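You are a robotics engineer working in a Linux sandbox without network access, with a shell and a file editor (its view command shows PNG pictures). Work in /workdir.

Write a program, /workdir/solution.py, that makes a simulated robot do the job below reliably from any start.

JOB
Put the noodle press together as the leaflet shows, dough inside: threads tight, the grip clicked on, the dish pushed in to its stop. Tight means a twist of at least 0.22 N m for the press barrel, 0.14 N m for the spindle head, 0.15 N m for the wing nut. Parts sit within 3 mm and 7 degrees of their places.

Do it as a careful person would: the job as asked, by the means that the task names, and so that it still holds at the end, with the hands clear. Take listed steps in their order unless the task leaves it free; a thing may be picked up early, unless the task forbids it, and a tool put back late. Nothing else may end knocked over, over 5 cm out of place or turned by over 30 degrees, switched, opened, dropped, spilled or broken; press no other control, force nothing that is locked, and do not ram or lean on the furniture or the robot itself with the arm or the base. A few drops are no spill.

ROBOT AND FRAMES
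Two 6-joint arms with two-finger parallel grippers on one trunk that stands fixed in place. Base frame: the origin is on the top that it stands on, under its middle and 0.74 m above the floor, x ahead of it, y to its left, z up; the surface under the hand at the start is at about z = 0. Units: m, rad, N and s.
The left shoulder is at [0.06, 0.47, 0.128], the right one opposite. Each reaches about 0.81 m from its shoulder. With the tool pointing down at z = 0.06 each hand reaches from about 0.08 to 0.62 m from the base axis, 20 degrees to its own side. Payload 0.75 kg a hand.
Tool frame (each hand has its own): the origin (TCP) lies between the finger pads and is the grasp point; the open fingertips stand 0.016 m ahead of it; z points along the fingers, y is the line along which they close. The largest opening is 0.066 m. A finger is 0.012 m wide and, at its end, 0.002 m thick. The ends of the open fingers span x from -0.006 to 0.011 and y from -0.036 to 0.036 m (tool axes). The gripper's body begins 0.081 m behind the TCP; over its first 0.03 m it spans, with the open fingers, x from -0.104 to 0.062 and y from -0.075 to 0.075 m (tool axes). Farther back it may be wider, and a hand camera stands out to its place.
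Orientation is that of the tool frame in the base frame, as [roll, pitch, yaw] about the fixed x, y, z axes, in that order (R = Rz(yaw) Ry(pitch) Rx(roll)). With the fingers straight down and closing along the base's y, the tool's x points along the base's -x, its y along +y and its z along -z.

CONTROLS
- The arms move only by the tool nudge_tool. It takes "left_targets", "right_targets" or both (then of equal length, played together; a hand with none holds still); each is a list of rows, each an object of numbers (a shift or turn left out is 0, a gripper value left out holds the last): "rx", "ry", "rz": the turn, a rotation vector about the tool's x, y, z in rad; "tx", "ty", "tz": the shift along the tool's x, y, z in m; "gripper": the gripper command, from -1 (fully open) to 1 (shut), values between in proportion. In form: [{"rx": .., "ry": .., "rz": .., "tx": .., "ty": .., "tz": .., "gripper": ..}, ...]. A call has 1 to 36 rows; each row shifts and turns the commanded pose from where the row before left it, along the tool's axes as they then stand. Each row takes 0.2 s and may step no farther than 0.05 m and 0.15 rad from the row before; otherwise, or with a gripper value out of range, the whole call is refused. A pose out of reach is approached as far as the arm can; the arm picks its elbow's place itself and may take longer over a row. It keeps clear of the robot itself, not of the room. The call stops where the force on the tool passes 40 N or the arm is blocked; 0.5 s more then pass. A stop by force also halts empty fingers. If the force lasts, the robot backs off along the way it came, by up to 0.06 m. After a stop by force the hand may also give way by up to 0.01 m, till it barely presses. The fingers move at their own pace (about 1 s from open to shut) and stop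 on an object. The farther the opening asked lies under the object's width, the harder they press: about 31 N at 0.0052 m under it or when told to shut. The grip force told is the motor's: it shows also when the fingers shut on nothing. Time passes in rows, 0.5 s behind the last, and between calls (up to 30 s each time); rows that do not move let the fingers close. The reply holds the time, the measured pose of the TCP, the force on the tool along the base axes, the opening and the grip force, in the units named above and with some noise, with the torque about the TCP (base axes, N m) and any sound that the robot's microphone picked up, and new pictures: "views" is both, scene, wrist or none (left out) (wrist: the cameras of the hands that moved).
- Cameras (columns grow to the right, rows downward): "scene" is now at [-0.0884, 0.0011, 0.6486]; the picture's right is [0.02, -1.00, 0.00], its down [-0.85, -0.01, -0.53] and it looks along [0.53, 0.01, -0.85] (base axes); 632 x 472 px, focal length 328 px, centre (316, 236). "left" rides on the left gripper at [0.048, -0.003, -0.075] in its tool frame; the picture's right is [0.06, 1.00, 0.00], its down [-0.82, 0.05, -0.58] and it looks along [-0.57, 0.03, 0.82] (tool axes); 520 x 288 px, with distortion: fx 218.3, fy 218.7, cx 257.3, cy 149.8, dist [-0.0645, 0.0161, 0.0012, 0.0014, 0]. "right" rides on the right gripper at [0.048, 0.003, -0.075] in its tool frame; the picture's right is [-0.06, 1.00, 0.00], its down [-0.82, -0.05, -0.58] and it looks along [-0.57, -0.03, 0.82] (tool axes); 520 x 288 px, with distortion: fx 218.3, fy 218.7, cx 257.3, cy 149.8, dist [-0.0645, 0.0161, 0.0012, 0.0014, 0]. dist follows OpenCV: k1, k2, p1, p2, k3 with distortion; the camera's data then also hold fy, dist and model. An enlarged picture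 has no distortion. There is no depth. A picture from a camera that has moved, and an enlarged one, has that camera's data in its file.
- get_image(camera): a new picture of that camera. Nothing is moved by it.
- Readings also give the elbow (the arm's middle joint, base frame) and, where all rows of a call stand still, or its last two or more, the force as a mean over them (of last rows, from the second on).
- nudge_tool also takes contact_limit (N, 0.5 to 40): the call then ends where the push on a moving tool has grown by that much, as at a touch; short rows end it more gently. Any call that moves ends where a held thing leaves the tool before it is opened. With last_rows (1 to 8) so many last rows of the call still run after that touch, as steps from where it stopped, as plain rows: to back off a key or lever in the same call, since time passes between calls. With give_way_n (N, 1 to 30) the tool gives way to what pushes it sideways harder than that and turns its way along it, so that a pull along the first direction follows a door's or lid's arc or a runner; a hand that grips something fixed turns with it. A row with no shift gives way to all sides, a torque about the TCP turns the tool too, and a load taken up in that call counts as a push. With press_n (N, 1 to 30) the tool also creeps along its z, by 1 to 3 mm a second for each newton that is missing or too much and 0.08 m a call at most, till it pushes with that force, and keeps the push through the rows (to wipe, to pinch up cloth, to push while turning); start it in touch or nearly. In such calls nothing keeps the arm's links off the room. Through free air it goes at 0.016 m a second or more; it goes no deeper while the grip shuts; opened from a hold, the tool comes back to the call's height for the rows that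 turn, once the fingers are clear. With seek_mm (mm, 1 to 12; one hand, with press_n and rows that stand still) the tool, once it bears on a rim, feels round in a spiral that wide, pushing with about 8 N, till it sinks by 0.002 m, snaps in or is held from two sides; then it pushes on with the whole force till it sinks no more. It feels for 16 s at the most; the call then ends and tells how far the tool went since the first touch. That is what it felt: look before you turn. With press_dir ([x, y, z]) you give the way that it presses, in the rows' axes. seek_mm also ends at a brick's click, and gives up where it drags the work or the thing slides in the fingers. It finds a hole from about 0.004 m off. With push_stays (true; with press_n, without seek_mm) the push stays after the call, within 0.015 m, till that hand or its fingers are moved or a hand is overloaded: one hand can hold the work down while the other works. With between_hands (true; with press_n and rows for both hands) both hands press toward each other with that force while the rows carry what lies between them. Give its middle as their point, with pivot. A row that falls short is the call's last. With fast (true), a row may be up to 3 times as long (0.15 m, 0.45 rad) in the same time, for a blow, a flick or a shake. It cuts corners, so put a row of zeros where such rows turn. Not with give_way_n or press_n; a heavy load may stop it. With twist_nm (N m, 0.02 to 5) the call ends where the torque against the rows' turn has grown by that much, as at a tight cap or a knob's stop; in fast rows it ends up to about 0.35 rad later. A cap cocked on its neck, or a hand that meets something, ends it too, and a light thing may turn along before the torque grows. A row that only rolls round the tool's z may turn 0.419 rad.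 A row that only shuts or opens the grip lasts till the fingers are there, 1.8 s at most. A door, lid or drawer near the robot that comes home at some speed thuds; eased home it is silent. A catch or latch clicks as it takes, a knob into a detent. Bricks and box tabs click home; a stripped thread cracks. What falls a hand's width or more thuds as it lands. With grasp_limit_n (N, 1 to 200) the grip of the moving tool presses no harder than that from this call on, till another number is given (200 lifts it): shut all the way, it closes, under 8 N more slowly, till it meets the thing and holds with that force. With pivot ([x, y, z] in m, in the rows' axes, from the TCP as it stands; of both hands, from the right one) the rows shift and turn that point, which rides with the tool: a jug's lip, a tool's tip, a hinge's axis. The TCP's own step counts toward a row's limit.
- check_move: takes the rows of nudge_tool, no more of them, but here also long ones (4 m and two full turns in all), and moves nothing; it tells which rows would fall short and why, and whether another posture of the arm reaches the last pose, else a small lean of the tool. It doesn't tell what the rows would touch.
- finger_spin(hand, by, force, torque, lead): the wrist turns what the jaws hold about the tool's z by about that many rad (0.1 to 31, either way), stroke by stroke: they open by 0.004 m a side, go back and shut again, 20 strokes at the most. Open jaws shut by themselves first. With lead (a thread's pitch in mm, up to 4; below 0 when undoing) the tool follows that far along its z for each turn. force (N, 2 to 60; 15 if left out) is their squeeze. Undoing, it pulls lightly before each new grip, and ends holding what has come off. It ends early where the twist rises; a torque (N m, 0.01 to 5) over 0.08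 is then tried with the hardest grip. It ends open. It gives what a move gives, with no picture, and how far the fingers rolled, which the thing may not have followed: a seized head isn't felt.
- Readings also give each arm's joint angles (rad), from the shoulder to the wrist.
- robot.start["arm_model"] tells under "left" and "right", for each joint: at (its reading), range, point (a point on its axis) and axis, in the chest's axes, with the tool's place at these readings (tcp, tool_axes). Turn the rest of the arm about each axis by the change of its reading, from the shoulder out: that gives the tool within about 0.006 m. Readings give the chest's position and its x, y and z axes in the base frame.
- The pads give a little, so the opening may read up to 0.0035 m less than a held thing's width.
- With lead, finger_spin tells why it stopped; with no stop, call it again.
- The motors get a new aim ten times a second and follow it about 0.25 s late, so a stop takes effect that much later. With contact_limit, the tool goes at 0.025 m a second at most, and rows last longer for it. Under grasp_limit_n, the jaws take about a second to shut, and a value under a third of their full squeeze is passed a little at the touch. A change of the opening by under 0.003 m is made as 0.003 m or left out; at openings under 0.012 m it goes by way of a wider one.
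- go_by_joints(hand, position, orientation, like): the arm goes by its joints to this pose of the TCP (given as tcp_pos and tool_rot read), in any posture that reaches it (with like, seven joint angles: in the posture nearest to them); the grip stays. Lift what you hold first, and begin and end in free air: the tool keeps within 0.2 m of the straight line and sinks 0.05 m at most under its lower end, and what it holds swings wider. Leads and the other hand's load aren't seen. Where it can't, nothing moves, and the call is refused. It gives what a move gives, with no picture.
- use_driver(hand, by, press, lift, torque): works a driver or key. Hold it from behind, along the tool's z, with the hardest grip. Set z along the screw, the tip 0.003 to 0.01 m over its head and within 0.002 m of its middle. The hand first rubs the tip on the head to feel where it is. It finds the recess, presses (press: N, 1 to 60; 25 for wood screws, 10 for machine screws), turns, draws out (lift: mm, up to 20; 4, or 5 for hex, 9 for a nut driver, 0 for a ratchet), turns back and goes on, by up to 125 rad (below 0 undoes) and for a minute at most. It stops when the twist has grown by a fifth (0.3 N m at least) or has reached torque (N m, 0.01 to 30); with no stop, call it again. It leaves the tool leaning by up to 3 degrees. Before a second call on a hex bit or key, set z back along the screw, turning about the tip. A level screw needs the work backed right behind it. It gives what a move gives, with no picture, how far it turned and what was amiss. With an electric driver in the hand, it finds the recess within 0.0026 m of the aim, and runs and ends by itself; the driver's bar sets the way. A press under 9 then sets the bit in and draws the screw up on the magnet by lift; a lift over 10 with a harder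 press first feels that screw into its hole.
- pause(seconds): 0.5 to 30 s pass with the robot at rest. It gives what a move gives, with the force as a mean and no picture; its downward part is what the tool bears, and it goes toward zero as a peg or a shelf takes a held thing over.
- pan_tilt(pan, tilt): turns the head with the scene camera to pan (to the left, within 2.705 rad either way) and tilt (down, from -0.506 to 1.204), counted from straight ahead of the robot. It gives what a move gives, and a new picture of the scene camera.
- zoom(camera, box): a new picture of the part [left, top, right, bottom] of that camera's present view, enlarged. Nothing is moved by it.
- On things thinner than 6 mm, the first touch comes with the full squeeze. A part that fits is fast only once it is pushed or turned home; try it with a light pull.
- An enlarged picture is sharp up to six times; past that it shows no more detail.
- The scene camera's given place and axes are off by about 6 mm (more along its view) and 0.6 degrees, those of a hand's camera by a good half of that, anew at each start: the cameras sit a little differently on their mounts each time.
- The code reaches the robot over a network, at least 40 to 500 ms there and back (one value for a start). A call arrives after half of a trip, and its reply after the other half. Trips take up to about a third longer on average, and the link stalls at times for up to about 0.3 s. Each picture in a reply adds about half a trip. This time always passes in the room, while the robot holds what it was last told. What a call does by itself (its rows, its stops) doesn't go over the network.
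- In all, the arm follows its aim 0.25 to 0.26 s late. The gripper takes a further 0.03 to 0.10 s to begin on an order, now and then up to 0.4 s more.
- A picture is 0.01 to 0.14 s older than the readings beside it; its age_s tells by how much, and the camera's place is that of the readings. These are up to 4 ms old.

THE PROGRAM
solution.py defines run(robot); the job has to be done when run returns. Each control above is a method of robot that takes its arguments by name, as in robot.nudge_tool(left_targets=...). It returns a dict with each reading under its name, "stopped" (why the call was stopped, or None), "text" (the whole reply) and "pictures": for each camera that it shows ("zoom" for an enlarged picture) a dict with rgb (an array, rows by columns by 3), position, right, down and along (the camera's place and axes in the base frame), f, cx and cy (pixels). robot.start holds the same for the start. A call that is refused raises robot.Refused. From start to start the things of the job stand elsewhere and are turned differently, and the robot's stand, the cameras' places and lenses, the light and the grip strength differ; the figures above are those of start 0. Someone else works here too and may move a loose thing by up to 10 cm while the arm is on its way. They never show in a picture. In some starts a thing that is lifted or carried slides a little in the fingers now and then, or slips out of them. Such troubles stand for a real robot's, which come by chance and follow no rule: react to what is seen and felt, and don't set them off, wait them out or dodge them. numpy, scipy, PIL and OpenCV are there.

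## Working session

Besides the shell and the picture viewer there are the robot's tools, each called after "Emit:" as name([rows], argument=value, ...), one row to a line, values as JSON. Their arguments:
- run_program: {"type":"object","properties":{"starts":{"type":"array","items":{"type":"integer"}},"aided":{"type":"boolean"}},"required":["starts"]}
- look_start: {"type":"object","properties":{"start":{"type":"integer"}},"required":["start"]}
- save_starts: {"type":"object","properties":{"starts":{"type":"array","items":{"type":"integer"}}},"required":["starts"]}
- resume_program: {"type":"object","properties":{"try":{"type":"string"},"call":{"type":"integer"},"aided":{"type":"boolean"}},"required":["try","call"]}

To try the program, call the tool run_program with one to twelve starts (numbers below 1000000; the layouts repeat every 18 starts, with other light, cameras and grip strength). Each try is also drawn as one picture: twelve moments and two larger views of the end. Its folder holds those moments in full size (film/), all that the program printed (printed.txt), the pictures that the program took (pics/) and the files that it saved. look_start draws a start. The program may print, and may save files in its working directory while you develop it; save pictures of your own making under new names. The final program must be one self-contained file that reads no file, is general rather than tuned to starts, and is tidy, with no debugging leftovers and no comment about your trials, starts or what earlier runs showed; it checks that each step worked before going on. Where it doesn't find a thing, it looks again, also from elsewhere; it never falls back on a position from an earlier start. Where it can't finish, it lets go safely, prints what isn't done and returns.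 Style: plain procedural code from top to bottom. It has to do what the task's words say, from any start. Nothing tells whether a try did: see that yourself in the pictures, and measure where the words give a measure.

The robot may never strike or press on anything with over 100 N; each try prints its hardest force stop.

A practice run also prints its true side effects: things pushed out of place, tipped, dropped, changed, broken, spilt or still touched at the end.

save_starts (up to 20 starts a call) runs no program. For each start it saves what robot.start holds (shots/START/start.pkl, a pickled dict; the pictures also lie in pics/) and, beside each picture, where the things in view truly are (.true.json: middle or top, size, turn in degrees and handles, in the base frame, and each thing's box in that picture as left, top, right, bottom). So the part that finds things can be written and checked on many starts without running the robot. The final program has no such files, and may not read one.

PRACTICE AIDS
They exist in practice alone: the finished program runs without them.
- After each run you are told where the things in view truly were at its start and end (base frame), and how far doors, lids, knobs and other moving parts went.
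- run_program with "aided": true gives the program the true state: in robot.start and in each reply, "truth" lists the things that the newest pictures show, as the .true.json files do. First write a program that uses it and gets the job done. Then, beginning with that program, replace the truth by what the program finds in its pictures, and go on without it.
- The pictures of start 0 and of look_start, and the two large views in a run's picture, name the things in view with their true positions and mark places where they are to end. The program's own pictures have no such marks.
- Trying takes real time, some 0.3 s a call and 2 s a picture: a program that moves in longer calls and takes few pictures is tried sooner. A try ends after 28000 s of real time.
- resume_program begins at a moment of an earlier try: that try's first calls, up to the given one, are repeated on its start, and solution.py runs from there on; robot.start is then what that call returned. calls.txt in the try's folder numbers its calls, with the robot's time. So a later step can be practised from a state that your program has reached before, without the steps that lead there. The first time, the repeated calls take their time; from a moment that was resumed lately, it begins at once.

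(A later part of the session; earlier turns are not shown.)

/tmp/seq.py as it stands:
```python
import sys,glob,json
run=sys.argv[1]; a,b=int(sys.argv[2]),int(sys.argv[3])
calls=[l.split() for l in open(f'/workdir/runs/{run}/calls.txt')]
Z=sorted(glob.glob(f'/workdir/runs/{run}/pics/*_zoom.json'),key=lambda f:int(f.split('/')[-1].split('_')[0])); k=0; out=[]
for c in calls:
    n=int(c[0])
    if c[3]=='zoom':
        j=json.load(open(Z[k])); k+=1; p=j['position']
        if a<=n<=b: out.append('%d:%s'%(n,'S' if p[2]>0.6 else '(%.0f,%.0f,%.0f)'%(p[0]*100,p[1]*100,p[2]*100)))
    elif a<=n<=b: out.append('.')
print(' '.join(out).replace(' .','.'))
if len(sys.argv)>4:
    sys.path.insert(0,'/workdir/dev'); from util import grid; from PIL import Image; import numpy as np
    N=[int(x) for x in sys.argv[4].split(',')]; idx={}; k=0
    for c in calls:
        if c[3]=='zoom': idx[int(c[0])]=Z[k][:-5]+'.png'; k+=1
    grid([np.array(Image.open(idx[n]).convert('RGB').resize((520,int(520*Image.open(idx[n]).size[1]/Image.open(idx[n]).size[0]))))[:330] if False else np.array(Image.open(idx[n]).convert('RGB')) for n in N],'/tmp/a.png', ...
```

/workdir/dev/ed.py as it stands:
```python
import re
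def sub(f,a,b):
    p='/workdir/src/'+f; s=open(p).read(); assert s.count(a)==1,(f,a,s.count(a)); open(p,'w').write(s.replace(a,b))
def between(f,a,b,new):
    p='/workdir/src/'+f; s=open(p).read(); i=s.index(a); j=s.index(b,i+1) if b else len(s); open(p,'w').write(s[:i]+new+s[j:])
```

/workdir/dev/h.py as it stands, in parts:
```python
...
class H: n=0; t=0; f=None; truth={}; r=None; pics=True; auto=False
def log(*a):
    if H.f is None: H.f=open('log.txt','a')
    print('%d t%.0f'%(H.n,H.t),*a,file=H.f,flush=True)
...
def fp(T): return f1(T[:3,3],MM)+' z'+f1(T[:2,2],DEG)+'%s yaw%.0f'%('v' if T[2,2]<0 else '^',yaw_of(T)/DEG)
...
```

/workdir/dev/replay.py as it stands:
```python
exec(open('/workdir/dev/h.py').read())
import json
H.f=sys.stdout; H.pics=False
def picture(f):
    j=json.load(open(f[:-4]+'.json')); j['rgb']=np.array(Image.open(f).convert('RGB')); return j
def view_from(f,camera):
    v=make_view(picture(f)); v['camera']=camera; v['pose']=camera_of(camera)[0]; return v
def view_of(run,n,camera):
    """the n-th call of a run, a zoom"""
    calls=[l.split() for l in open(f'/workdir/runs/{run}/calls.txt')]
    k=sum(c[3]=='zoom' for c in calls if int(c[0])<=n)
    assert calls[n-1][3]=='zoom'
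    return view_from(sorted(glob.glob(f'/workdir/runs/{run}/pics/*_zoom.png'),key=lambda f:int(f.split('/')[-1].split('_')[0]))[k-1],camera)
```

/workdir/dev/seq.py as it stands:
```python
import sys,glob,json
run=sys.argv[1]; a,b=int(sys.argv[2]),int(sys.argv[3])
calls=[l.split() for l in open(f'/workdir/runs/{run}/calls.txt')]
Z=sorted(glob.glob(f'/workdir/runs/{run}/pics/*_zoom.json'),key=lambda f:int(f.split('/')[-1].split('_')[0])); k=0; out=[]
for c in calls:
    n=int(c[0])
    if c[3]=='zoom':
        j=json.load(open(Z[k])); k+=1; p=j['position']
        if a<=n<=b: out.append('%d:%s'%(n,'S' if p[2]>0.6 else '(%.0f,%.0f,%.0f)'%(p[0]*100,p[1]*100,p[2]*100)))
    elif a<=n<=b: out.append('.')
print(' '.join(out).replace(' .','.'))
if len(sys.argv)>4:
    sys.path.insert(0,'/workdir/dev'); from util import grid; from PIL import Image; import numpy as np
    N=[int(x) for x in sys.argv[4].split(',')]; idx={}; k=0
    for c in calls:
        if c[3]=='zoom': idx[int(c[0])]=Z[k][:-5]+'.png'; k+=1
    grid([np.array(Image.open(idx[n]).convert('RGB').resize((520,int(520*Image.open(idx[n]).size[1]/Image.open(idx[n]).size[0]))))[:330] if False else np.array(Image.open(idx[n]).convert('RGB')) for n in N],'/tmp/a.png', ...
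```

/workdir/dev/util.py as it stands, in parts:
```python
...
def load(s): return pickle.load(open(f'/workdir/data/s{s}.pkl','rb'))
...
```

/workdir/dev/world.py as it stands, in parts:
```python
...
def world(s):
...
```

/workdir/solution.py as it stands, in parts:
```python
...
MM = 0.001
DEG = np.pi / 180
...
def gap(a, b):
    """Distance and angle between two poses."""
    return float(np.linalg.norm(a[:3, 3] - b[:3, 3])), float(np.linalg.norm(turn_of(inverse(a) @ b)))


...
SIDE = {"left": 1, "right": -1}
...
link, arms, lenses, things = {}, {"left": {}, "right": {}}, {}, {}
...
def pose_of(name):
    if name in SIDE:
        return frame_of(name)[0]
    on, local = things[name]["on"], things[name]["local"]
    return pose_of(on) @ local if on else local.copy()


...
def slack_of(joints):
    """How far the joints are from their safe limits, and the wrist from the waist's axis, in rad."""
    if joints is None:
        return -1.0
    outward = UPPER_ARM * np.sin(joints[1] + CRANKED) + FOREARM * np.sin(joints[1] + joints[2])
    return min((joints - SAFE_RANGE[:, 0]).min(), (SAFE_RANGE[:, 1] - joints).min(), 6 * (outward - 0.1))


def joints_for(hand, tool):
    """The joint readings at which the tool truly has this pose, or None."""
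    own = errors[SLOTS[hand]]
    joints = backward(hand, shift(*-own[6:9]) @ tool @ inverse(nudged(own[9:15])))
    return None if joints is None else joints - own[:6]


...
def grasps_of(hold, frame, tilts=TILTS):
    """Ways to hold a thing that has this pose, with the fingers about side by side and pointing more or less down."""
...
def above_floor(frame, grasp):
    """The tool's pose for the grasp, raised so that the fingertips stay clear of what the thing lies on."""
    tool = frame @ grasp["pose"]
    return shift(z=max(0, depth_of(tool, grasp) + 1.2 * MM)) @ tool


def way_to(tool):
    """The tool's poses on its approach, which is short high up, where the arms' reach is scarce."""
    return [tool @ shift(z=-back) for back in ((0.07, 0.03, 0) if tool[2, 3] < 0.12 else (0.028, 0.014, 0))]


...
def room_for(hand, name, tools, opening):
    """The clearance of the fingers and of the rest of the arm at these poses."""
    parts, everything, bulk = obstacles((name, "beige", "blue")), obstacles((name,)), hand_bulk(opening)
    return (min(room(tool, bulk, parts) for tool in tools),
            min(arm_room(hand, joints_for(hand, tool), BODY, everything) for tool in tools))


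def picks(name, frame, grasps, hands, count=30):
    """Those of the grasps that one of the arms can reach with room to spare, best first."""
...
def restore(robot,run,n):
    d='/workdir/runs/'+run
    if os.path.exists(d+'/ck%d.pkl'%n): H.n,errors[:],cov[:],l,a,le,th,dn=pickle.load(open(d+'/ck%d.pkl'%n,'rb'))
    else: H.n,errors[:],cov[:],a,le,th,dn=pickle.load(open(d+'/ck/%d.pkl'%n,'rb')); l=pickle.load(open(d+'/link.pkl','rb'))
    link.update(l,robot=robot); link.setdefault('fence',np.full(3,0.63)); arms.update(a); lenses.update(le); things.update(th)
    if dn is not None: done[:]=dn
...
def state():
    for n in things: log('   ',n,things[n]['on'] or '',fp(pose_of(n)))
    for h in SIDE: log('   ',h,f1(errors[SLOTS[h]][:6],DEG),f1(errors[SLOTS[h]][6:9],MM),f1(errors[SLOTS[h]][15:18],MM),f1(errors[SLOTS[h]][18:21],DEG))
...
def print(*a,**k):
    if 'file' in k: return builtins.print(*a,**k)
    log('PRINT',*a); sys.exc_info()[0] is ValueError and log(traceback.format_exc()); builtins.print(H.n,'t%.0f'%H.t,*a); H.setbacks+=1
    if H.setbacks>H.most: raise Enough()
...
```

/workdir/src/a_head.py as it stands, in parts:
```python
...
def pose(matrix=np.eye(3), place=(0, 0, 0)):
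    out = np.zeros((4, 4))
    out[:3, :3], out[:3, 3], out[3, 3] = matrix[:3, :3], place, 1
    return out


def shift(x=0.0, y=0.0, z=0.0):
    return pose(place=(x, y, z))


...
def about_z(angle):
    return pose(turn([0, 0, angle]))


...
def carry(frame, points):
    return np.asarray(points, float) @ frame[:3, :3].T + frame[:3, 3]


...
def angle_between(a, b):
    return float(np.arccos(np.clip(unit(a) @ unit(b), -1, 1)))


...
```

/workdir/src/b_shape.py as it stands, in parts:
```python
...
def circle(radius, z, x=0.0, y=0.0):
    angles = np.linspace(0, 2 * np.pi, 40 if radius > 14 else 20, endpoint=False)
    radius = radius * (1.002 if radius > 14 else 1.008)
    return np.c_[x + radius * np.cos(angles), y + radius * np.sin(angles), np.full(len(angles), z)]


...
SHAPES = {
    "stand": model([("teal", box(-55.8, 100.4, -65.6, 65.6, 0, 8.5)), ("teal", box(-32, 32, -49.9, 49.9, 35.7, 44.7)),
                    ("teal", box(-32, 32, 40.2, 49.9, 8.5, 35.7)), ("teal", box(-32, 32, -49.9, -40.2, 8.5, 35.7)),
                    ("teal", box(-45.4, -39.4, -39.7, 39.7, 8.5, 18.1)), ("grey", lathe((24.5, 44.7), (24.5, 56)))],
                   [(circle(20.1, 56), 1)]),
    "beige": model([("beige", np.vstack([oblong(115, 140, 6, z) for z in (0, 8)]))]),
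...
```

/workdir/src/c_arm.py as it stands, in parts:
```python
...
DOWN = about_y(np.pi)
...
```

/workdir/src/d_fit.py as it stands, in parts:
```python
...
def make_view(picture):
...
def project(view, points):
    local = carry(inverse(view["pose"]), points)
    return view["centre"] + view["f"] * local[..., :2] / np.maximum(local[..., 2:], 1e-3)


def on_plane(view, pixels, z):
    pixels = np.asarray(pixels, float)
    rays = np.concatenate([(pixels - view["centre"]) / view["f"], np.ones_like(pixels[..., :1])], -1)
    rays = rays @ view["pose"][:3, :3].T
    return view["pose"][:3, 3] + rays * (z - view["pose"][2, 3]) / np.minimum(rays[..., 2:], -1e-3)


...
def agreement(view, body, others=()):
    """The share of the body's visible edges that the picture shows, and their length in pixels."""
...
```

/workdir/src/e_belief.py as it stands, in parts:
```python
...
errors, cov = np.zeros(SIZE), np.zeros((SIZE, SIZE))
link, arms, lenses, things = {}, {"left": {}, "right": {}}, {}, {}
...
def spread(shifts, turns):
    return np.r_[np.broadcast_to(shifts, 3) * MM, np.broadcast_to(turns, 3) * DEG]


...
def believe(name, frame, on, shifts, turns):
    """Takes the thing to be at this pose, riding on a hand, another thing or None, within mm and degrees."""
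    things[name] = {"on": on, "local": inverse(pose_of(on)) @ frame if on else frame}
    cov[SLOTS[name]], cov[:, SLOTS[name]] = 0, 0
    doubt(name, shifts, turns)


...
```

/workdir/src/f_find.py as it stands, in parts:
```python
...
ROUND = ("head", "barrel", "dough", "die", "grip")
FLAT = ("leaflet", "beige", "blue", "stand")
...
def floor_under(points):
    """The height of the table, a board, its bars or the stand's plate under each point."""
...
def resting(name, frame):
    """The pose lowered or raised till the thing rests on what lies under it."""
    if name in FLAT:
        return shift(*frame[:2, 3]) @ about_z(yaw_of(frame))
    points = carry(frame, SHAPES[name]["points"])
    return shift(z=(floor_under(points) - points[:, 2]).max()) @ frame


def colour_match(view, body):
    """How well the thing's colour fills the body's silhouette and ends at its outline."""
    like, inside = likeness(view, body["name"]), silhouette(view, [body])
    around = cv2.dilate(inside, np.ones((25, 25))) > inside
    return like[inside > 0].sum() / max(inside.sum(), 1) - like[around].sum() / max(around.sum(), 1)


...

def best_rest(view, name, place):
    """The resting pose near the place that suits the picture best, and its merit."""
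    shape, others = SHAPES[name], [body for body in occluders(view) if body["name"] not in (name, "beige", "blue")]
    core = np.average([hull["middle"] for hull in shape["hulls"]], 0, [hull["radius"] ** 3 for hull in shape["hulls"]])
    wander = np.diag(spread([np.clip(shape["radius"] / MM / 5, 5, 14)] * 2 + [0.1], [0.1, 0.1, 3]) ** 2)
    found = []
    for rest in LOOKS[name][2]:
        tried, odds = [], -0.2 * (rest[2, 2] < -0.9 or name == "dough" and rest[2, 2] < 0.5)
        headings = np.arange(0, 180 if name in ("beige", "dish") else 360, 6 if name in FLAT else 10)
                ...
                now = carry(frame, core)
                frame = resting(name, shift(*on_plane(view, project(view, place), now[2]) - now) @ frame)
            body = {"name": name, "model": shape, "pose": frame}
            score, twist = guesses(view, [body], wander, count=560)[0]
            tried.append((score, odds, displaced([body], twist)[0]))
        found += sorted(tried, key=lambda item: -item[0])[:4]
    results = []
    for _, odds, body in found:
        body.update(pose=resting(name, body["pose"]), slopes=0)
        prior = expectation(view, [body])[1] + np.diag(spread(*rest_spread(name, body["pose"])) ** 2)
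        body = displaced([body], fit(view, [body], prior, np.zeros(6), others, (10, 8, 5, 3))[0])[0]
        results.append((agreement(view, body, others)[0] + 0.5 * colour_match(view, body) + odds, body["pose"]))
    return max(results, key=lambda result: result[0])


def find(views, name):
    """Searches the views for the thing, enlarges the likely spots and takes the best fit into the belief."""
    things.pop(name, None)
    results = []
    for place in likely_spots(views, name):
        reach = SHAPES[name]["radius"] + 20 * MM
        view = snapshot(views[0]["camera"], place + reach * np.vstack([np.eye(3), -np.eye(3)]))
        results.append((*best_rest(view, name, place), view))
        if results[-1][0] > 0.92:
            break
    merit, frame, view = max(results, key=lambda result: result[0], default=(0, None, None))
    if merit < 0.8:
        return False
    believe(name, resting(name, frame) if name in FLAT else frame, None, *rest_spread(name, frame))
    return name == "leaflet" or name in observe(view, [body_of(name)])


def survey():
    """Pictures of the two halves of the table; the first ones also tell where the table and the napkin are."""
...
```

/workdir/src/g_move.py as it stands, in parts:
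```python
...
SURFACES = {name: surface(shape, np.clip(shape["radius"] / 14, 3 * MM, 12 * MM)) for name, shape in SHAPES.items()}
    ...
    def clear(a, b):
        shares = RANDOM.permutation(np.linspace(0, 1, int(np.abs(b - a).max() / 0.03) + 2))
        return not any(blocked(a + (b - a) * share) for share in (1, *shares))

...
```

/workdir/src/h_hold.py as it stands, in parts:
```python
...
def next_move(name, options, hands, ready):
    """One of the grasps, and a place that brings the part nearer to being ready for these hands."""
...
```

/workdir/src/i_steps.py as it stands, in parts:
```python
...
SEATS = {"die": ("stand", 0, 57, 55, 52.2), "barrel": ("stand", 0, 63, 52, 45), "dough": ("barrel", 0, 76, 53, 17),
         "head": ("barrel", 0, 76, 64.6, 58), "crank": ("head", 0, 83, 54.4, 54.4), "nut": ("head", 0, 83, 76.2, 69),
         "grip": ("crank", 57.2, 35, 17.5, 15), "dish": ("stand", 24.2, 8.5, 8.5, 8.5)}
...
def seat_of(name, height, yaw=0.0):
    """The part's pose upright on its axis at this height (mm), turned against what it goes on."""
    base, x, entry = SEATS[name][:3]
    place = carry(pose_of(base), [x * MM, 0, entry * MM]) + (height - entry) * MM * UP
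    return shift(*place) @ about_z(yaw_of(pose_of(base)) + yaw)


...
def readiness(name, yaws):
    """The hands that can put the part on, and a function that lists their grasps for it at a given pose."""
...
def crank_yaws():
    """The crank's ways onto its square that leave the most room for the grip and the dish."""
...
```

Emit:
run_program(starts=[76])

```text
start 76: the program ran to its end; ended at 64 s after 35 calls; force stops 0; side effects: none; picture: runs/051_start76/film.png
truly, at the start (base frame, m): noodle press stand middle [0.304, -0.152, 0.028], turned -58.0 degrees; noodle die middle [0.099, 0.022, 0.005], turned -39.0 degrees; dough roll middle [0.122, 0.284, 0.019], turned -143.0 degrees; crank middle [0.2, -0.384, 0.033], turned 26.0 degrees; noodle dish middle [0.256, -0.528, 0.018], turned 151.0 degrees; press barrel middle [0.324, 0.222, 0.036], turned -156.0 degrees; spindle head middle [0.37, 0.142, 0.037], turned 73.0 degrees; wing nut middle [0.356, -0.288, 0.016], turned 154.0 degrees; crank grip middle [0.418, -0.457, 0.011], turned -9.0 degrees; napkin middle [0.293, 0.453, 0.019], its own corners [[0.288, 0.467, 0.001], [0.229, 0.382, 0.001], [0.384, 0.416, 0.001], [0.348, 0.58, -0.017]], 23% lying open; blue prep board middle [0.278, -0.423, 0.008], turned -82.0 degrees; noodle press leaflet middle [0.55, -0.092, 0.133], turned -89.0 degrees; beige prep board middle [0.311, 0.17, 0.004], turned -92.0 degrees; top drawer tower drawer middle [0.442, 0.83, -0.011], slid to 0.0 (shut 0.0, open 0.304)
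truly, at the end (base frame, m): noodle press stand middle [0.304, -0.152, 0.028], turned -58.0 degrees; noodle die middle [0.099, 0.022, 0.005], turned -39.0 degrees; dough roll middle [0.122, 0.284, 0.019], turned -143.0 degrees; crank middle [0.2, -0.384, 0.033], turned 26.0 degrees; noodle dish middle [0.256, -0.528, 0.018], turned 151.0 degrees; press barrel middle [0.324, 0.222, 0.036], turned -156.0 degrees; spindle head middle [0.37, 0.142, 0.037], turned 73.0 degrees; wing nut middle [0.356, -0.288, 0.016], turned 154.0 degrees; crank grip middle [0.418, -0.457, 0.011], turned -9.0 degrees; napkin middle [0.293, 0.453, 0.019], its own corners [[0.288, 0.467, 0.001], [0.229, 0.382, 0.001], [0.384, 0.416, 0.001], [0.348, 0.58, -0.017]], 23% lying open; beige prep board middle [0.311, 0.17, 0.004], turned -92.0 degrees; noodle press leaflet middle [0.55, -0.092, 0.133], turned -89.0 degrees; blue prep board middle [0.278, -0.423, 0.008], turned -82.0 degrees
truly, parts that move: top drawer tower drawer slides from 0 (shut) to 304 (open) mm: 0 at the start, 0 to 0 on the way, 0 at the end
```

```bash
cd /workdir; cp old/final049.py solution.py; ls runs/051_start76/ck | sort -n | tail -1; cat > /tmp/c76.py <<'EOF'
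exec(open('/workdir/dev/world.py').read())
restore(None,'051_start76',34)
for h in SIDE: arms[h].setdefault('borne',0)
state()
F=pose_of('crank')
for hold in ('crank','pin'):
  for g in grasps_of(hold,F):
    for hand in ['right','left']:
        tool=above_floor(F,g); w=way_to(tool)
        e=[slack_of(joints_for(hand,t)) for t in w]
        if min(e)>-0.35 and hold=='crank':
            f,b=room_for(hand,'crank',w,g['open'])
            print(hold,hand,'az%.0f tilt%.0f'%(g['azimuth']/DEG,g['tilt']/DEG),'ease',np.round(e,2),'lift %.1f'%(gap(tool,F@g['pose'])[0]/MM),'f %.1f b %.1f'%(f/MM,b/MM),np.round(joints_for(hand,w[0]),2))
O=picks('crank',F,grasps_of('crank',F),SIDE,200); print([(o['hand'],round(o['azimuth']/DEG),round(o['tilt']/DEG),round(o['cost'],2)) for o in O])
O=picks('crank',F,grasps_of('pin',F),SIDE,200); print([(o['hand'],round(o['azimuth']/DEG),round(o['tilt']/DEG),round(o['cost'],2)) for o in O])
EOF
python /tmp/c76.py 2>&1 | cut -c1-400
```

```text
34.pkl
34 t0     stand  [319.4 -146.9 -0.0] z[-0.1 0.0]^ yaw-148
34 t0     beige  [311.0 166.2 0.0] z[-0.0 -0.1]^ yaw-3
34 t0     blue  [271.1 -431.0 0.1] z[0.0 -0.0]^ yaw7
34 t0     leaflet  [454.1 -97.7 0.0] z[0.0 0.0]^ yaw-2
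34 t0     dish  [246.5 -532.5 12.3] z[0.2 -0.3]^ yaw61
34 t0     head  [331.5 149.2 38.2] z[54.8 -16.7]v yaw73
34 t0     dough  [121.2 281.5 2.5] z[0.5 0.4]^ yaw-0
34 t0     barrel  [314.0 254.1 39.4] z[15.6 -55.0]v yaw16
34 t0     die  [96.2 19.1 -0.6] z[0.6 -0.2]^ yaw-1
34 t0     crank  [168.7 -403.2 17.6] z[-0.1 0.8]^ yaw26
34 t0     grip  [409.2 -481.7 12.7] z[4.9 57.0]^ yaw175
34 t0     nut  [346.1 -305.4 17.7] z[26.4 50.8]v yaw153
34 t0     left [0.8 0.0 -0.3 -0.4 0.3 0.1] [3.3 -0.8 1.9] [-1.0 2.6 -3.3] [0.2 -0.1 -0.2]
34 t0     right [0.0 0.2 -0.2 -1.8 2.1 0.3] [-0.3 -2.6 1.0] [2.3 3.4 -7.1] [-0.1 0.2 0.1]
crank right az0 tilt0 ease [0.2  0.15 0.08] lift 0.0 f -10.1 b -9.8 [ 0.59 -0.73  2.59  0.02  1.24  0.14]
crank right az0 tilt15 ease [0.41 0.3  0.22] lift 0.0 f -7.3 b -7.1 [ 0.54 -0.41  2.44  0.04  1.35  0.08]
crank right az0 tilt30 ease [0.57 0.44 0.36] lift 0.0 f 13.0 b 13.3 [ 0.51 -0.13  2.28  0.05  1.47  0.06]
crank right az0 tilt40 ease [0.55 0.53 0.44] lift 0.0 f 17.3 b 22.6 [0.5  0.05 2.19 0.06 1.57 0.05]
crank right az0 tilt45 ease [0.5  0.58 0.48] lift 0.0 f 17.0 b 12.0 [0.5  0.14 2.14 0.06 1.62 0.04]
crank right az0 tilt50 ease [0.45 0.58 0.52] lift 0.0 f 9.3 b 0.6 [0.5  0.22 2.09 0.06 1.67 0.04]
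crank right az0 tilt-15 ease [-0.23 -0.17 -0.12] lift 0.0 f -17.5 b -35.2 [ 0.75 -1.08  2.74 -0.06  1.2   0.32]
crank right az180 tilt0 ease [-0.01 -0.01 -0.01] lift 0.0 f -18.1 b -17.8 [ 0.6  -0.74  2.6   0.02  1.25 -2.99]
crank right az180 tilt15 ease [-0.24 -0.18 -0.14] lift 0.0 f -28.8 b -37.2 [ 0.78 -1.09  2.74 -0.07  1.21 -2.8 ]
crank right az180 tilt-15 ease [-0.07 -0.07 -0.07] lift 0.0 f -16.1 b -15.8 [ 0.54 -0.42  2.44  0.04  1.35 -3.05]
crank right az180 tilt-30 ease [-0.1 -0.1 -0.1] lift 0.0 f 2.6 b 2.6 [ 0.52 -0.14  2.29  0.06  1.48 -3.08]
crank right az180 tilt-40 ease [-0.11 -0.11 -0.11] lift 0.0 f 19.4 b 21.6 [ 0.51  0.04  2.19  0.06  1.57 -3.09]
crank right az180 tilt-45 ease [-0.11 -0.12 -0.12] lift 0.0 f 18.8 b 20.5 [ 0.5   0.13  2.14  0.06  1.62 -3.09]
crank right az180 tilt-50 ease [-0.12 -0.12 -0.12] lift 0.0 f 19.2 b 15.3 [ 0.5   0.21  2.1   0.06  1.67 -3.1 ]
[('right', 0, 40, np.float64(0.26)), ('right', 0, 30, np.float64(0.63)), ('right', 0, 45, np.float64(0.76))]
[('right', -31, 15, np.float64(0.07)), ('right', 14, 15, np.float64(0.08)), ('right', -16, 15, np.float64(0.09)), ('right', 29, 15, np.float64(0.1)), ('right', 44, 15, np.float64(0.11)), ('right', -1, 15, np.float64(0.11)), ('right', -46, 15, np.float64(0.16)), ('right', 29, 30, np.float64(0.16)), ('right', 134, -15, np.float64(0.16)), ('right', 59, 15, np.float64(0.16)), ('right', -61, 30, np.flo
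```

```bash
cd /workdir; cat > /tmp/c76b.py <<'EOF'
exec(open('/workdir/dev/world.py').read())
restore(None,'051_start76',34)
for h in SIDE: arms[h].setdefault('borne',0)
believe('stand',shift(0.244,-0.065,0)@about_z(-149*DEG),None,1,1)
for n in ('die','barrel','dough','head'):
    believe(n,seat_of(n,SEATS[n][4],0 if n!='head' else 0.3),SEATS[n][0],1,1)
link['reserved']=(np.vstack([circle(r,0) for r in (50,90)])*MM+pose_of('stand')[:3,3])[:,:2]
t=time.time()
Y=crank_yaws(); print(Y/DEG,time.time()-t)
hands,ready=readiness('crank',Y); print(hands)
F=pose_of('crank')
print([(o['hand'],round(o['azimuth']/DEG),round(o['tilt']/DEG),round(o['cost'],2)) for o in ready(F)])
O=picks('crank',F,grasps_of('crank',F),SIDE,200)
for k in range(3):
  for OO in (O,[o for o in O if o['tilt']>35*DEG],[o for o in O if o['tilt']>42*DEG]):
    try:
        g,p=next_move('crank',OO,hands,ready); print(g['tilt']/DEG,fp(p),time.time()-t)
    except Setback as e: print(e,time.time()-t)
EOF
python /tmp/c76b.py 2>&1 | cut -c1-400; python dev/seq.py 050_start76 0 0 4,5,7,9,10,11,12,13,14,15,16,17,18,269,270 0.5
```

```text
[  0.  90. 270.] 2.0882678031921387
['left', 'right']
[('right', 0, 30, np.float64(1.04))]
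40.0 [554.0 -435.7 0.0] z[0.0 0.0]^ yaw-120 2.7598700523376465
40.0 [554.0 -455.7 0.0] z[0.0 0.0]^ yaw-120 3.238952875137329
45.0 [284.3 174.1 8.0] z[0.0 0.0]^ yaw-150 3.7797152996063232
40.0 [540.0 -411.9 0.0] z[0.0 0.0]^ yaw-90 4.174439191818237
40.0 [554.0 -455.7 0.0] z[0.0 0.0]^ yaw-120 4.57369589805603
45.0 [340.0 148.1 8.0] z[0.0 0.0]^ yaw-90 5.481916427612305
40.0 [554.0 -415.7 0.0] z[0.0 0.0]^ yaw-120 5.982504606246948
40.0 [554.0 -455.7 0.0] z[0.0 0.0]^ yaw-120 6.449493169784546
45.0 [340.0 148.1 8.0] z[0.0 0.0]^ yaw-90 7.140138864517212
```

View /tmp/a.png

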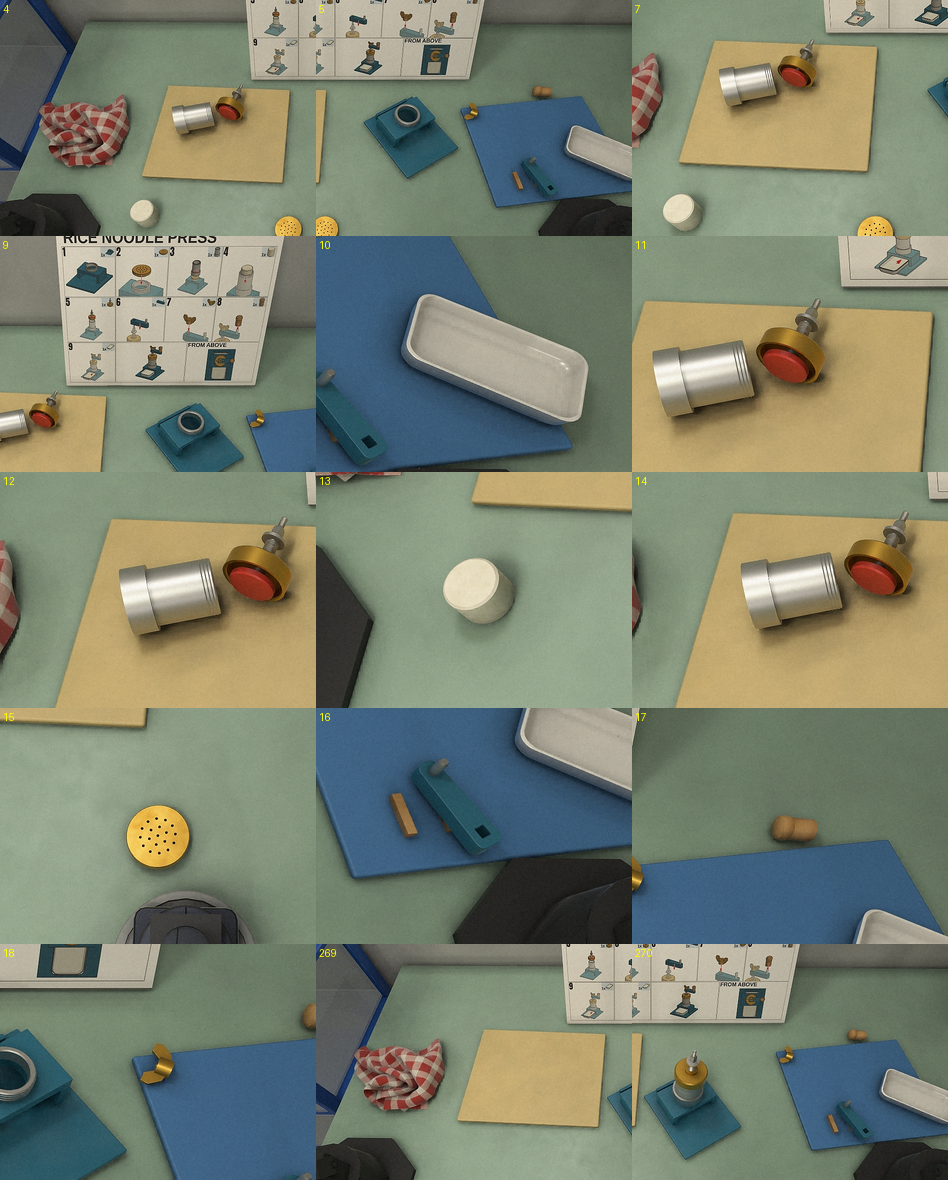

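```bash
cd /workdir; sed -n 266,300p runs/050_start76/calls.txt | tr '\n' ';'; echo; ls runs/050_start76/pics | head -8; cat runs/050_start76/pics/000_scene.json 2>/dev/null | head -c 600; echo; cat > /tmp/r76.py <<'EOF'
exec(open('/workdir/dev/world.py').read())
run='050_start76'
restore(None,'051_start76',3)
calls=[l.split() for l in open(f'/workdir/runs/{run}/calls.txt')]
Z=sorted(glob.glob(f'/workdir/runs/{run}/pics/*_zoom.png'),key=lambda f:int(f.split('/')[-1].split('_')[0]))
idx=dict(zip([int(c[0]) for c in calls if c[3]=='zoom'],Z))
class R:
    Refused=KeyError
    n=3
    def zoom(s,camera,box):
        s.n+=1; p=picture(idx[s.n]); return {'pictures':{'zoom':p}}
link['robot']=R(); H.f=open('/dev/null','w')
for k in ('table','cloth'): link.pop(k,None)
e0,c0=errors.copy(),cov.copy()
for rep in range(3):
    errors[:],cov[:]=e0,c0; things.clear(); link.pop('table',None); link['robot'].n=3
    V=survey()
    for n in SHAPES:
        ok=find(V,n)
        if n in('crank','blue','dish'): print(link['robot'].n,n,ok,ok and fp(pose_of(n)))
EOF
python /tmp/r76.py 2>&1 | tail -20
```

```text
266 565.8 s zoom;267 568.5 s nudge_tool;268 573.5 s nudge_tool;269 573.8 s zoom;270 574.2 s zoom;271 575.8 s nudge_tool;272 582.9 s nudge_tool;273 584.3 s nudge_tool;274 584.6 s zoom;275 585.2 s zoom;276 587.9 s nudge_tool;277 588.2 s zoom;278 588.9 s zoom;279 594.4 s nudge_tool;280 597.0 s nudge_tool;281 604.2 s nudge_tool;282 604.5 s zoom;283 604.9 s zoom;284 606.4 s nudge_tool;285 612.5 s nudge_tool;286 613.9 s nudge_tool;287 614.2 s zoom;288 614.8 s zoom;289 617.5 s nudge_tool;290 617.8 s zoom;291 618.5 s zoom;292 624.3 s nudge_tool;293 626.7 s nudge_tool;294 633.7 s nudge_tool;295 634.0 s zoom;296 634.4 s zoom;297 636.0 s nudge_tool;298 643.7 s nudge_tool;299 645.1 s nudge_tool;300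 645.4 s zoom;
000_left.json
000_left.png
000_right.json
000_right.png
000_scene.json
000_scene.png
001_scene.json
001_scene.png
{"position": [-0.0973, -0.02, 0.6429], "right": [-0.3028, -0.9531, 0.0], "down": [-0.8493, 0.2698, -0.4538], "along": [0.4325, -0.1374, -0.8911], "f": 280.5, "cx": 316.0, "cy": 236.0, "age_s": 0.038}
8 blue True [270.8 -432.5 0.0] z[-0.0 0.0]^ yaw7
10 dish True [244.6 -532.0 15.5] z[0.4 -0.4]^ yaw61
16 crank True [167.4 -403.0 34.7] z[0.2 -1.3]v yaw26
8 blue True [271.0 -432.4 0.0] z[-0.0 0.0]^ yaw7
10 dish True [245.0 -532.1 15.1] z[0.4 -0.4]^ yaw61
16 crank True [167.8 -403.1 34.3] z[0.4 -1.2]v yaw26
8 blue True [270.8 -432.4 0.0] z[-0.0 0.0]^ yaw7
10 dish True [244.8 -532.1 15.2] z[0.4 -0.4]^ yaw61
16 crank True [167.6 -403.2 34.4] z[0.5 -1.1]v yaw26
```

```bash
cd /workdir; cat >> /tmp/r76.py <<'EOF'
import inspect
src=open('/workdir/src/f_find.py').read(); i=src.index('def best_rest'); j=src.index('def find(')
s=src[i:j].replace("        body.update(pose=resting(name, body[\"pose\"]), slopes=0)\n","        body.update(pose=resting(name, body[\"pose\"]), slopes=0); p0=body['pose']\n").replace("    return max(results","        print('%.2f'%_,fp(p0),'->',fp(body['pose']),'%.2f a%.2f c%.2f'%(results[-1][0],agreement(view,body,others)[0],colour_match(view,body)), 'rest dz %.1f'%((resting(name,body['pose'])-body['pose'])[2,3]/MM))\n    return max(results")
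exec(s)
for n in ('crank','grip','nut'): things.pop(n)
link['robot'].n=15
find(V,'crank')
EOF
sed -i 's/for rep in range(3)/for rep in range(1)/' /tmp/r76.py; python /tmp/r76.py 2>&1 | tail -30
```

```text
8 blue True [270.8 -432.5 0.0] z[-0.0 0.0]^ yaw7
10 dish True [244.6 -532.0 15.5] z[0.4 -0.4]^ yaw61
16 crank True [167.4 -403.0 34.7] z[0.2 -1.3]v yaw26
0.64 [169.0 -406.0 8.0] z[-0.1 0.1]^ yaw26 -> [172.7 -410.8 5.1] z[-12.5 19.8]^ yaw27 0.47 a0.32 c0.30 rest dz 7.8
0.59 [169.1 -406.4 8.0] z[-0.1 0.1]^ yaw28 -> [171.5 -409.4 6.3] z[-9.4 17.3]^ yaw27 0.48 a0.35 c0.25 rest dz 5.7
0.56 [169.5 -404.5 8.1] z[0.1 -0.0]^ yaw23 -> [169.1 -402.4 12.4] z[-0.6 0.6]^ yaw20 0.60 a0.35 c0.50 rest dz -4.2
0.48 [223.6 -387.1 8.1] z[0.2 0.0]^ yaw-158 -> [223.0 -386.8 10.0] z[-0.3 -0.1]^ yaw-158 0.79 a0.48 c0.62 rest dz -1.6
0.42 [221.5 -385.5 13.5] z[-14.1 22.9]^ yaw-148 -> [222.0 -388.5 14.4] z[-13.0 32.5]^ yaw-153 0.68 a0.37 c0.63 rest dz 1.0
0.41 [218.1 -381.6 13.5] z[-9.8 25.1]^ yaw-159 -> [220.3 -383.9 18.8] z[-18.2 28.3]^ yaw-155 0.63 a0.42 c0.42 rest dz 0.2
0.40 [163.5 -395.0 13.4] z[12.0 -24.2]^ yaw26 -> [164.0 -393.6 16.9] z[13.7 -27.4]^ yaw24 0.40 a0.33 c0.14 rest dz -2.3
0.37 [220.8 -383.3 13.4] z[-15.5 21.8]^ yaw-144 -> [221.7 -382.7 15.0] z[-14.2 15.3]^ yaw-146 0.64 a0.33 c0.60 rest dz 0.1
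0.40 [174.3 -415.8 13.4] z[-12.3 23.9]^ yaw27 -> [176.1 -417.8 15.6] z[-17.4 29.7]^ yaw28 0.78 a0.54 c0.49 rest dz -0.5
0.37 [211.3 -364.8 13.4] z[11.0 -24.5]^ yaw-156 -> [210.2 -366.1 12.8] z[13.4 -24.7]^ yaw-161 0.33 a0.39 c-0.10 rest dz 1.3
0.37 [171.3 -408.4 13.4] z[-11.7 24.2]^ yaw26 -> [172.7 -411.3 10.6] z[-17.5 28.5]^ yaw28 0.66 a0.45 c0.41 rest dz 4.4
0.37 [205.3 -368.1 13.4] z[10.6 -24.6]^ yaw-157 -> [205.3 -367.3 14.2] z[10.4 -25.6]^ yaw-156 0.37 a0.40 c-0.07 rest dz -0.7
0.40 [164.3 -397.7 19.6] z[25.3 -51.4]v yaw26 -> [166.3 -400.0 15.4] z[23.5 -51.3]^ yaw25 0.64 a0.42 c0.45 rest dz 4.4
0.40 [165.6 -399.0 19.6] z[25.0 -51.6]v yaw26 -> [166.5 -399.8 15.4] z[23.1 -51.4]^ yaw25 0.64 a0.42 c0.44 rest dz 4.3
0.39 [166.4 -400.2 19.6] z[29.7 -49.0]^ yaw31 -> [168.6 -404.8 14.6] z[35.6 -44.9]^ yaw38 0.55 a0.28 c0.55 rest dz 6.0
0.35 [219.9 -384.2 19.6] z[-27.8 50.1]v yaw-151 -> [220.8 -383.5 27.0] z[-27.7 49.2]v yaw-149 0.58 a0.37 c0.42 rest dz -0.2
0.38 [171.2 -410.5 19.9] z[-24.1 52.0]v yaw25 -> [173.3 -411.2 21.1] z[-26.2 49.3]v yaw30 0.64 a0.40 c0.48 rest dz 2.2
0.37 [217.6 -376.0 19.6] z[21.5 -53.1]v yaw-158 -> [217.6 -377.3 17.5] z[21.3 -52.1]^ yaw-158 0.70 a0.45 c0.51 rest dz 2.0
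0.36 [174.9 -415.5 19.7] z[-25.1 51.5]v yaw26 -> [173.3 -413.9 19.6] z[-27.2 49.4]^ yaw28 0.74 a0.39 c0.69 rest dz 0.1
0.36 [212.3 -371.6 19.6] z[20.4 -53.5]^ yaw-159 -> [214.2 -375.4 17.5] z[14.8 -55.3]v yaw-165 0.24 a0.16 c0.17 rest dz 3.3
0.54 [171.2 -409.8 25.5] z[13.4 11.5]v yaw40 -> [168.1 -404.0 33.2] z[1.3 -0.8]v yaw27 0.93 a0.77 c0.71 rest dz 8.0
0.50 [167.3 -405.7 25.5] z[13.8 10.9]v yaw38 -> [168.4 -404.4 32.4] z[1.8 -0.5]v yaw27 0.93 a0.77 c0.71 rest dz 8.3
0.43 [171.8 -411.3 25.5] z[12.6 12.6]v yaw45 -> [168.5 -405.4 31.3] z[6.2 2.0]v yaw31 0.85 a0.70 c0.71 rest dz 4.4
0.42 [211.6 -382.8 25.5] z[-17.2 -3.3]v yaw-169 -> [213.4 -382.6 24.8] z[-18.8 -0.2]v yaw-166 0.10 a0.18 c0.25 rest dz 1.2
```

```bash
cd /workdir; cat > dev/refind.py <<'EOF'
# regression of the first search on the pictures of earlier tries
exec(open('/workdir/dev/world.py').read())
H.f=open('/dev/null','w')
def zooms_of(run):
    calls=[l.split() for l in open(f'/workdir/runs/{run}/calls.txt')]
    Z=sorted(glob.glob(f'/workdir/runs/{run}/pics/*_zoom.png'),key=lambda f:int(f.split('/')[-1].split('_')[0]))
    return calls,dict(zip([int(c[0]) for c in calls if c[3]=='zoom'],Z))
class Rec:
    Refused=KeyError
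    def __init__(s,full,pics): s.f=full; s.p=pics
    def zoom(s,camera,box):
        f=s.f; b=np.array(box,float); c=((b[:2]+b[2:])/2-[f['cx'],f['cy']])/f['f']; F=f['f']*632/(b[2]-b[0])
        off=lambda p:np.abs(c*p['f']+[p['cx'],p['cy']]-[316,236]).max()/100+3*abs(np.log(p['f']/F))
        return {'pictures':{'zoom':min(s.p,key=off)}}
def setup(run,first=4):
    s=int(run.split('start')[1])%18; calls,idx=zooms_of(run); n=first; P=[]
    while n in idx: P.append(picture(idx[n])); n+=1
    full=picture(f'/workdir/runs/{run}/pics/001_scene.png')
    world(s); ref={n:pose_of(n) for n in things}; things.clear(); errors[:]=0; cov[:]=0; cov[:6,:6]=np.diag(spread([5,5,8],0.6)**2)
    v=make_view(full); lenses['scene']={k:v[k] for k in ('pose','f','centre','size')}
    for h in SIDE: arms[h]['joints']=joints_for(h,pose(DOWN,[0.25,0.5*SIDE[h],0.28]))
    link.pop('table'); link['robot']=Rec(full,P); link['fence']=np.full(3,0.62)
    return s,ref,survey()
def err(n,A,B):
    d=np.linalg.norm(carry(A,SHAPES[n]['middle'])-carry(B,SHAPES[n]['middle']))/MM
    if n in ROUND: a=angle_between(A[:3,2],B[:3,2]); a=min(a,np.pi-a) if n=='dough' else a
    else: a=min(gap(A,B@about_z(k))[1] for k in ([0,np.pi] if n in('nut','dish','beige') else [0]))
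    return d,a/DEG
RUNS=[r for r in sorted(os.listdir('/workdir/runs')) if r[:3] in('042','043','044','045','047','048','049','050')]
if __name__=='__main__' and len(sys.argv)>1:
    if len(sys.argv)>2: exec(open(sys.argv[2]).read())
    for run in eval('RUNS'+sys.argv[1]):
        t=time.process_time(); s,ref,V=setup(run); out=[]; worst=[]
        for n in SHAPES:
            if not find(V,n): out.append(n+':LOST'); continue
            if n in FLAT: continue
            d,a=err(n,pose_of(n),ref[n])
            if a>7 or d>22: out.append('%s:%.0fmm,%.0fdeg'%(n,d,a))
        print(run,s,' '.join(out),'%.0fs'%(time.process_time()-t),flush=True)
EOF
ls runs | grep -c -E "^0(42|43|44|45|47|48|49|50)"; (timeout 560 python dev/refind.py "[0::2]" > /tmp/f0.txt 2>&1 &); timeout 560 python dev/refind.py "[1::2]" > /tmp/f1.txt 2>&1; sort /tmp/f0.txt /tmp/f1.txt | awk 'NF>3' ; cat /tmp/f0.txt /tmp/f1.txt | wc -l; head -3 /tmp/f0.txt
```

```text
66
050_start76 4 crank:23mm,179deg 14s
65
042_start22 4  15s
042_start33 15  14s
043_start24 6  19s
```

```bash
cd /workdir; cat > dev/margin.py <<'EOF'
# merit of the right pose against the best wrong one
import sys; A=sys.argv[:]; sys.argv=sys.argv[:1]
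exec(open('/workdir/dev/refind.py').read())
src=open('/workdir/src/f_find.py').read(); i=src.index('def best_rest'); j=src.index('def find(')
s=src[i:j]
if len(A)>3: exec(open(A[3]).read())
exec(s.replace("    return max(results","    H.res+=results\n    return max(results"))
os.makedirs('/tmp/fc',exist_ok=True)
for run in eval(A[1]):
    f=f'/tmp/fc/{run}.pkl'; l,ref,V=setup(run)
    if not os.path.exists(f):
        for n in SHAPES: find(V,n)
        pickle.dump((errors,cov,things),open(f,'wb'))
    out=[]; t=time.process_time()
    for n in A[2].split(','):
        errors[:],cov[:],th=pickle.load(open(f,'rb')); things.clear(); things.update(th)
        for m in list(SHAPES)[list(SHAPES).index(n):]: things.pop(m,None)
        H.res=[]; find(V,n)
        E=[(m,*err(n,F,ref[n])) for m,F in H.res]
        out.append('%s %.2f %.2f'%(n,max([m for m,d,a in E if d<22 and a<8],default=0),max([m for m,d,a in E if d>22 or a>25],default=0)))
    print(run,l,' '.join(out),'%.1f'%(time.process_time()-t),flush=True)
EOF
cat > /tmp/sum.py <<'EOF'
import sys,numpy as np,collections
L=[l.split() for f in sys.argv[1:] for l in open(f) if l[0]=='0']
for k in range(2,len(L[0])-1,3):
    R=np.array([[float(l[k+1]),float(l[k+2])] for l in L]); m=R[:,0]-R[:,1]; o=np.argsort(m)[:6]
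    print(L[0][k],len(L),'right mean %.2f min %.2f; margin mean %.2f; worst'%(R[:,0].mean(),R[:,0].min(),m.mean()),' '.join('%s/L%s:%.2f/%.2f'%(L[i][0][-2:],L[i][1],*R[i]) for i in o))
print('time',np.mean([float(l[-1]) for l in L]))
EOF
(timeout 570 python dev/margin.py "RUNS[0::2]" crank > /tmp/m0.txt 2>&1 &); timeout 570 python dev/margin.py "RUNS[1::2]" crank > /tmp/m1.txt 2>&1; sleep 3; python /tmp/sum.py /tmp/m0.txt /tmp/m1.txt
```

```text
Traceback (most recent call last):
  File "/tmp/sum.py", line 3, in <module>
    for k in range(2,len(L[0])-1,3):
                         ~^^^
IndexError: list index out of range
```

```bash
cd /workdir; tail -8 /tmp/m0.txt
```

```text
  File "/workdir/dev/margin.py", line 12, in <module>
    for n in SHAPES: find(V,n)
                     ~~~~^^^^^
  File "/workdir/src/f_find.py", line 186, in find
    results.append((*best_rest(view, name, place), view))
                     ~~~~~~~~~^^^^^^^^^^^^^^^^^^^
  File "<string>", line 29, in best_rest
AttributeError: type object 'H' has no attribute 'res'
```

```bash
cd /workdir; sed -i "s/^os.makedirs('\/tmp\/fc',exist_ok=True)/os.makedirs('\/tmp\/fc',exist_ok=True); H.res=[]/" dev/margin.py
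(timeout 570 python dev/margin.py "RUNS[0::2]" crank > /tmp/m0.txt 2>&1 &); timeout 570 python dev/margin.py "RUNS[1::2]" crank > /tmp/m1.txt 2>&1; sleep 3; python /tmp/sum.py /tmp/m0.txt /tmp/m1.txt
```

```text
crank 66 right mean 1.23 min 0.00; margin mean 0.30; worst 76/L4:0.00/0.93 24/L6:1.10/1.04 33/L15:1.13/1.04 69/L15:1.10/1.01 78/L6:1.10/1.01 60/L6:1.06/0.97
time 2.1772727272727277
```

```bash
cd /workdir; cat > /tmp/e3.py <<'EOF'
exec(open('/workdir/dev/ed.py').read())
sub('f_find.py','''    points = carry(frame, SHAPES[name]["points"])
    return shift(z=(floor_under(points) - points[:, 2]).max()) @ frame
''','''    points = carry(frame, np.vstack([SHAPES[name]["points"], SURFACES[name]]))
    return shift(z=(floor_under(points) - points[:, 2]).max()) @ frame


def resting_in_sight(view, name, frame):
    """The resting pose at which the thing keeps its place in the picture."""
    middle, rise = carry(frame, SHAPES[name]["middle"]), (resting(name, frame) - frame)[2, 3]
    return shift(*on_plane(view, project(view, middle), middle[2] + rise) - middle) @ frame
''')
sub('f_find.py','''        body.update(pose=resting(name, body["pose"]), slopes=0)
''','''        body.update(pose=(resting(name, body["pose"]) if name in FLAT else resting_in_sight(view, name, body["pose"])), slopes=0)
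''')
EOF
python /tmp/e3.py; (timeout 570 python dev/margin.py "RUNS[0::2]" crank > /tmp/m0.txt 2>&1 &); timeout 570 python dev/margin.py "RUNS[1::2]" crank > /tmp/m1.txt 2>&1; sleep 3; python /tmp/sum.py /tmp/m0.txt /tmp/m1.txt; grep -h -E " (3|4) crank" /tmp/m0.txt /tmp/m1.txt
```

```text
crank 66 right mean 1.25 min 0.98; margin mean 0.32; worst 24/L6:1.10/1.04 78/L6:1.09/1.02 60/L6:1.06/0.98 33/L15:1.13/1.04 42/L6:1.09/1.00 51/L15:1.10/1.00
time 1.7499999999999998
042_start22 4 crank 1.17 0.91 1.6
045_start40 4 crank 1.21 0.96 1.6
045_start57 3 crank 1.13 0.71 2.1
047_start58 4 crank 1.17 0.92 1.7
048_start58 4 crank 1.17 0.93 1.8
050_start75 3 crank 1.13 0.68 1.7
044_start39 3 crank 1.15 0.67 1.9
050_start76 4 crank 1.17 0.93 1.5
```

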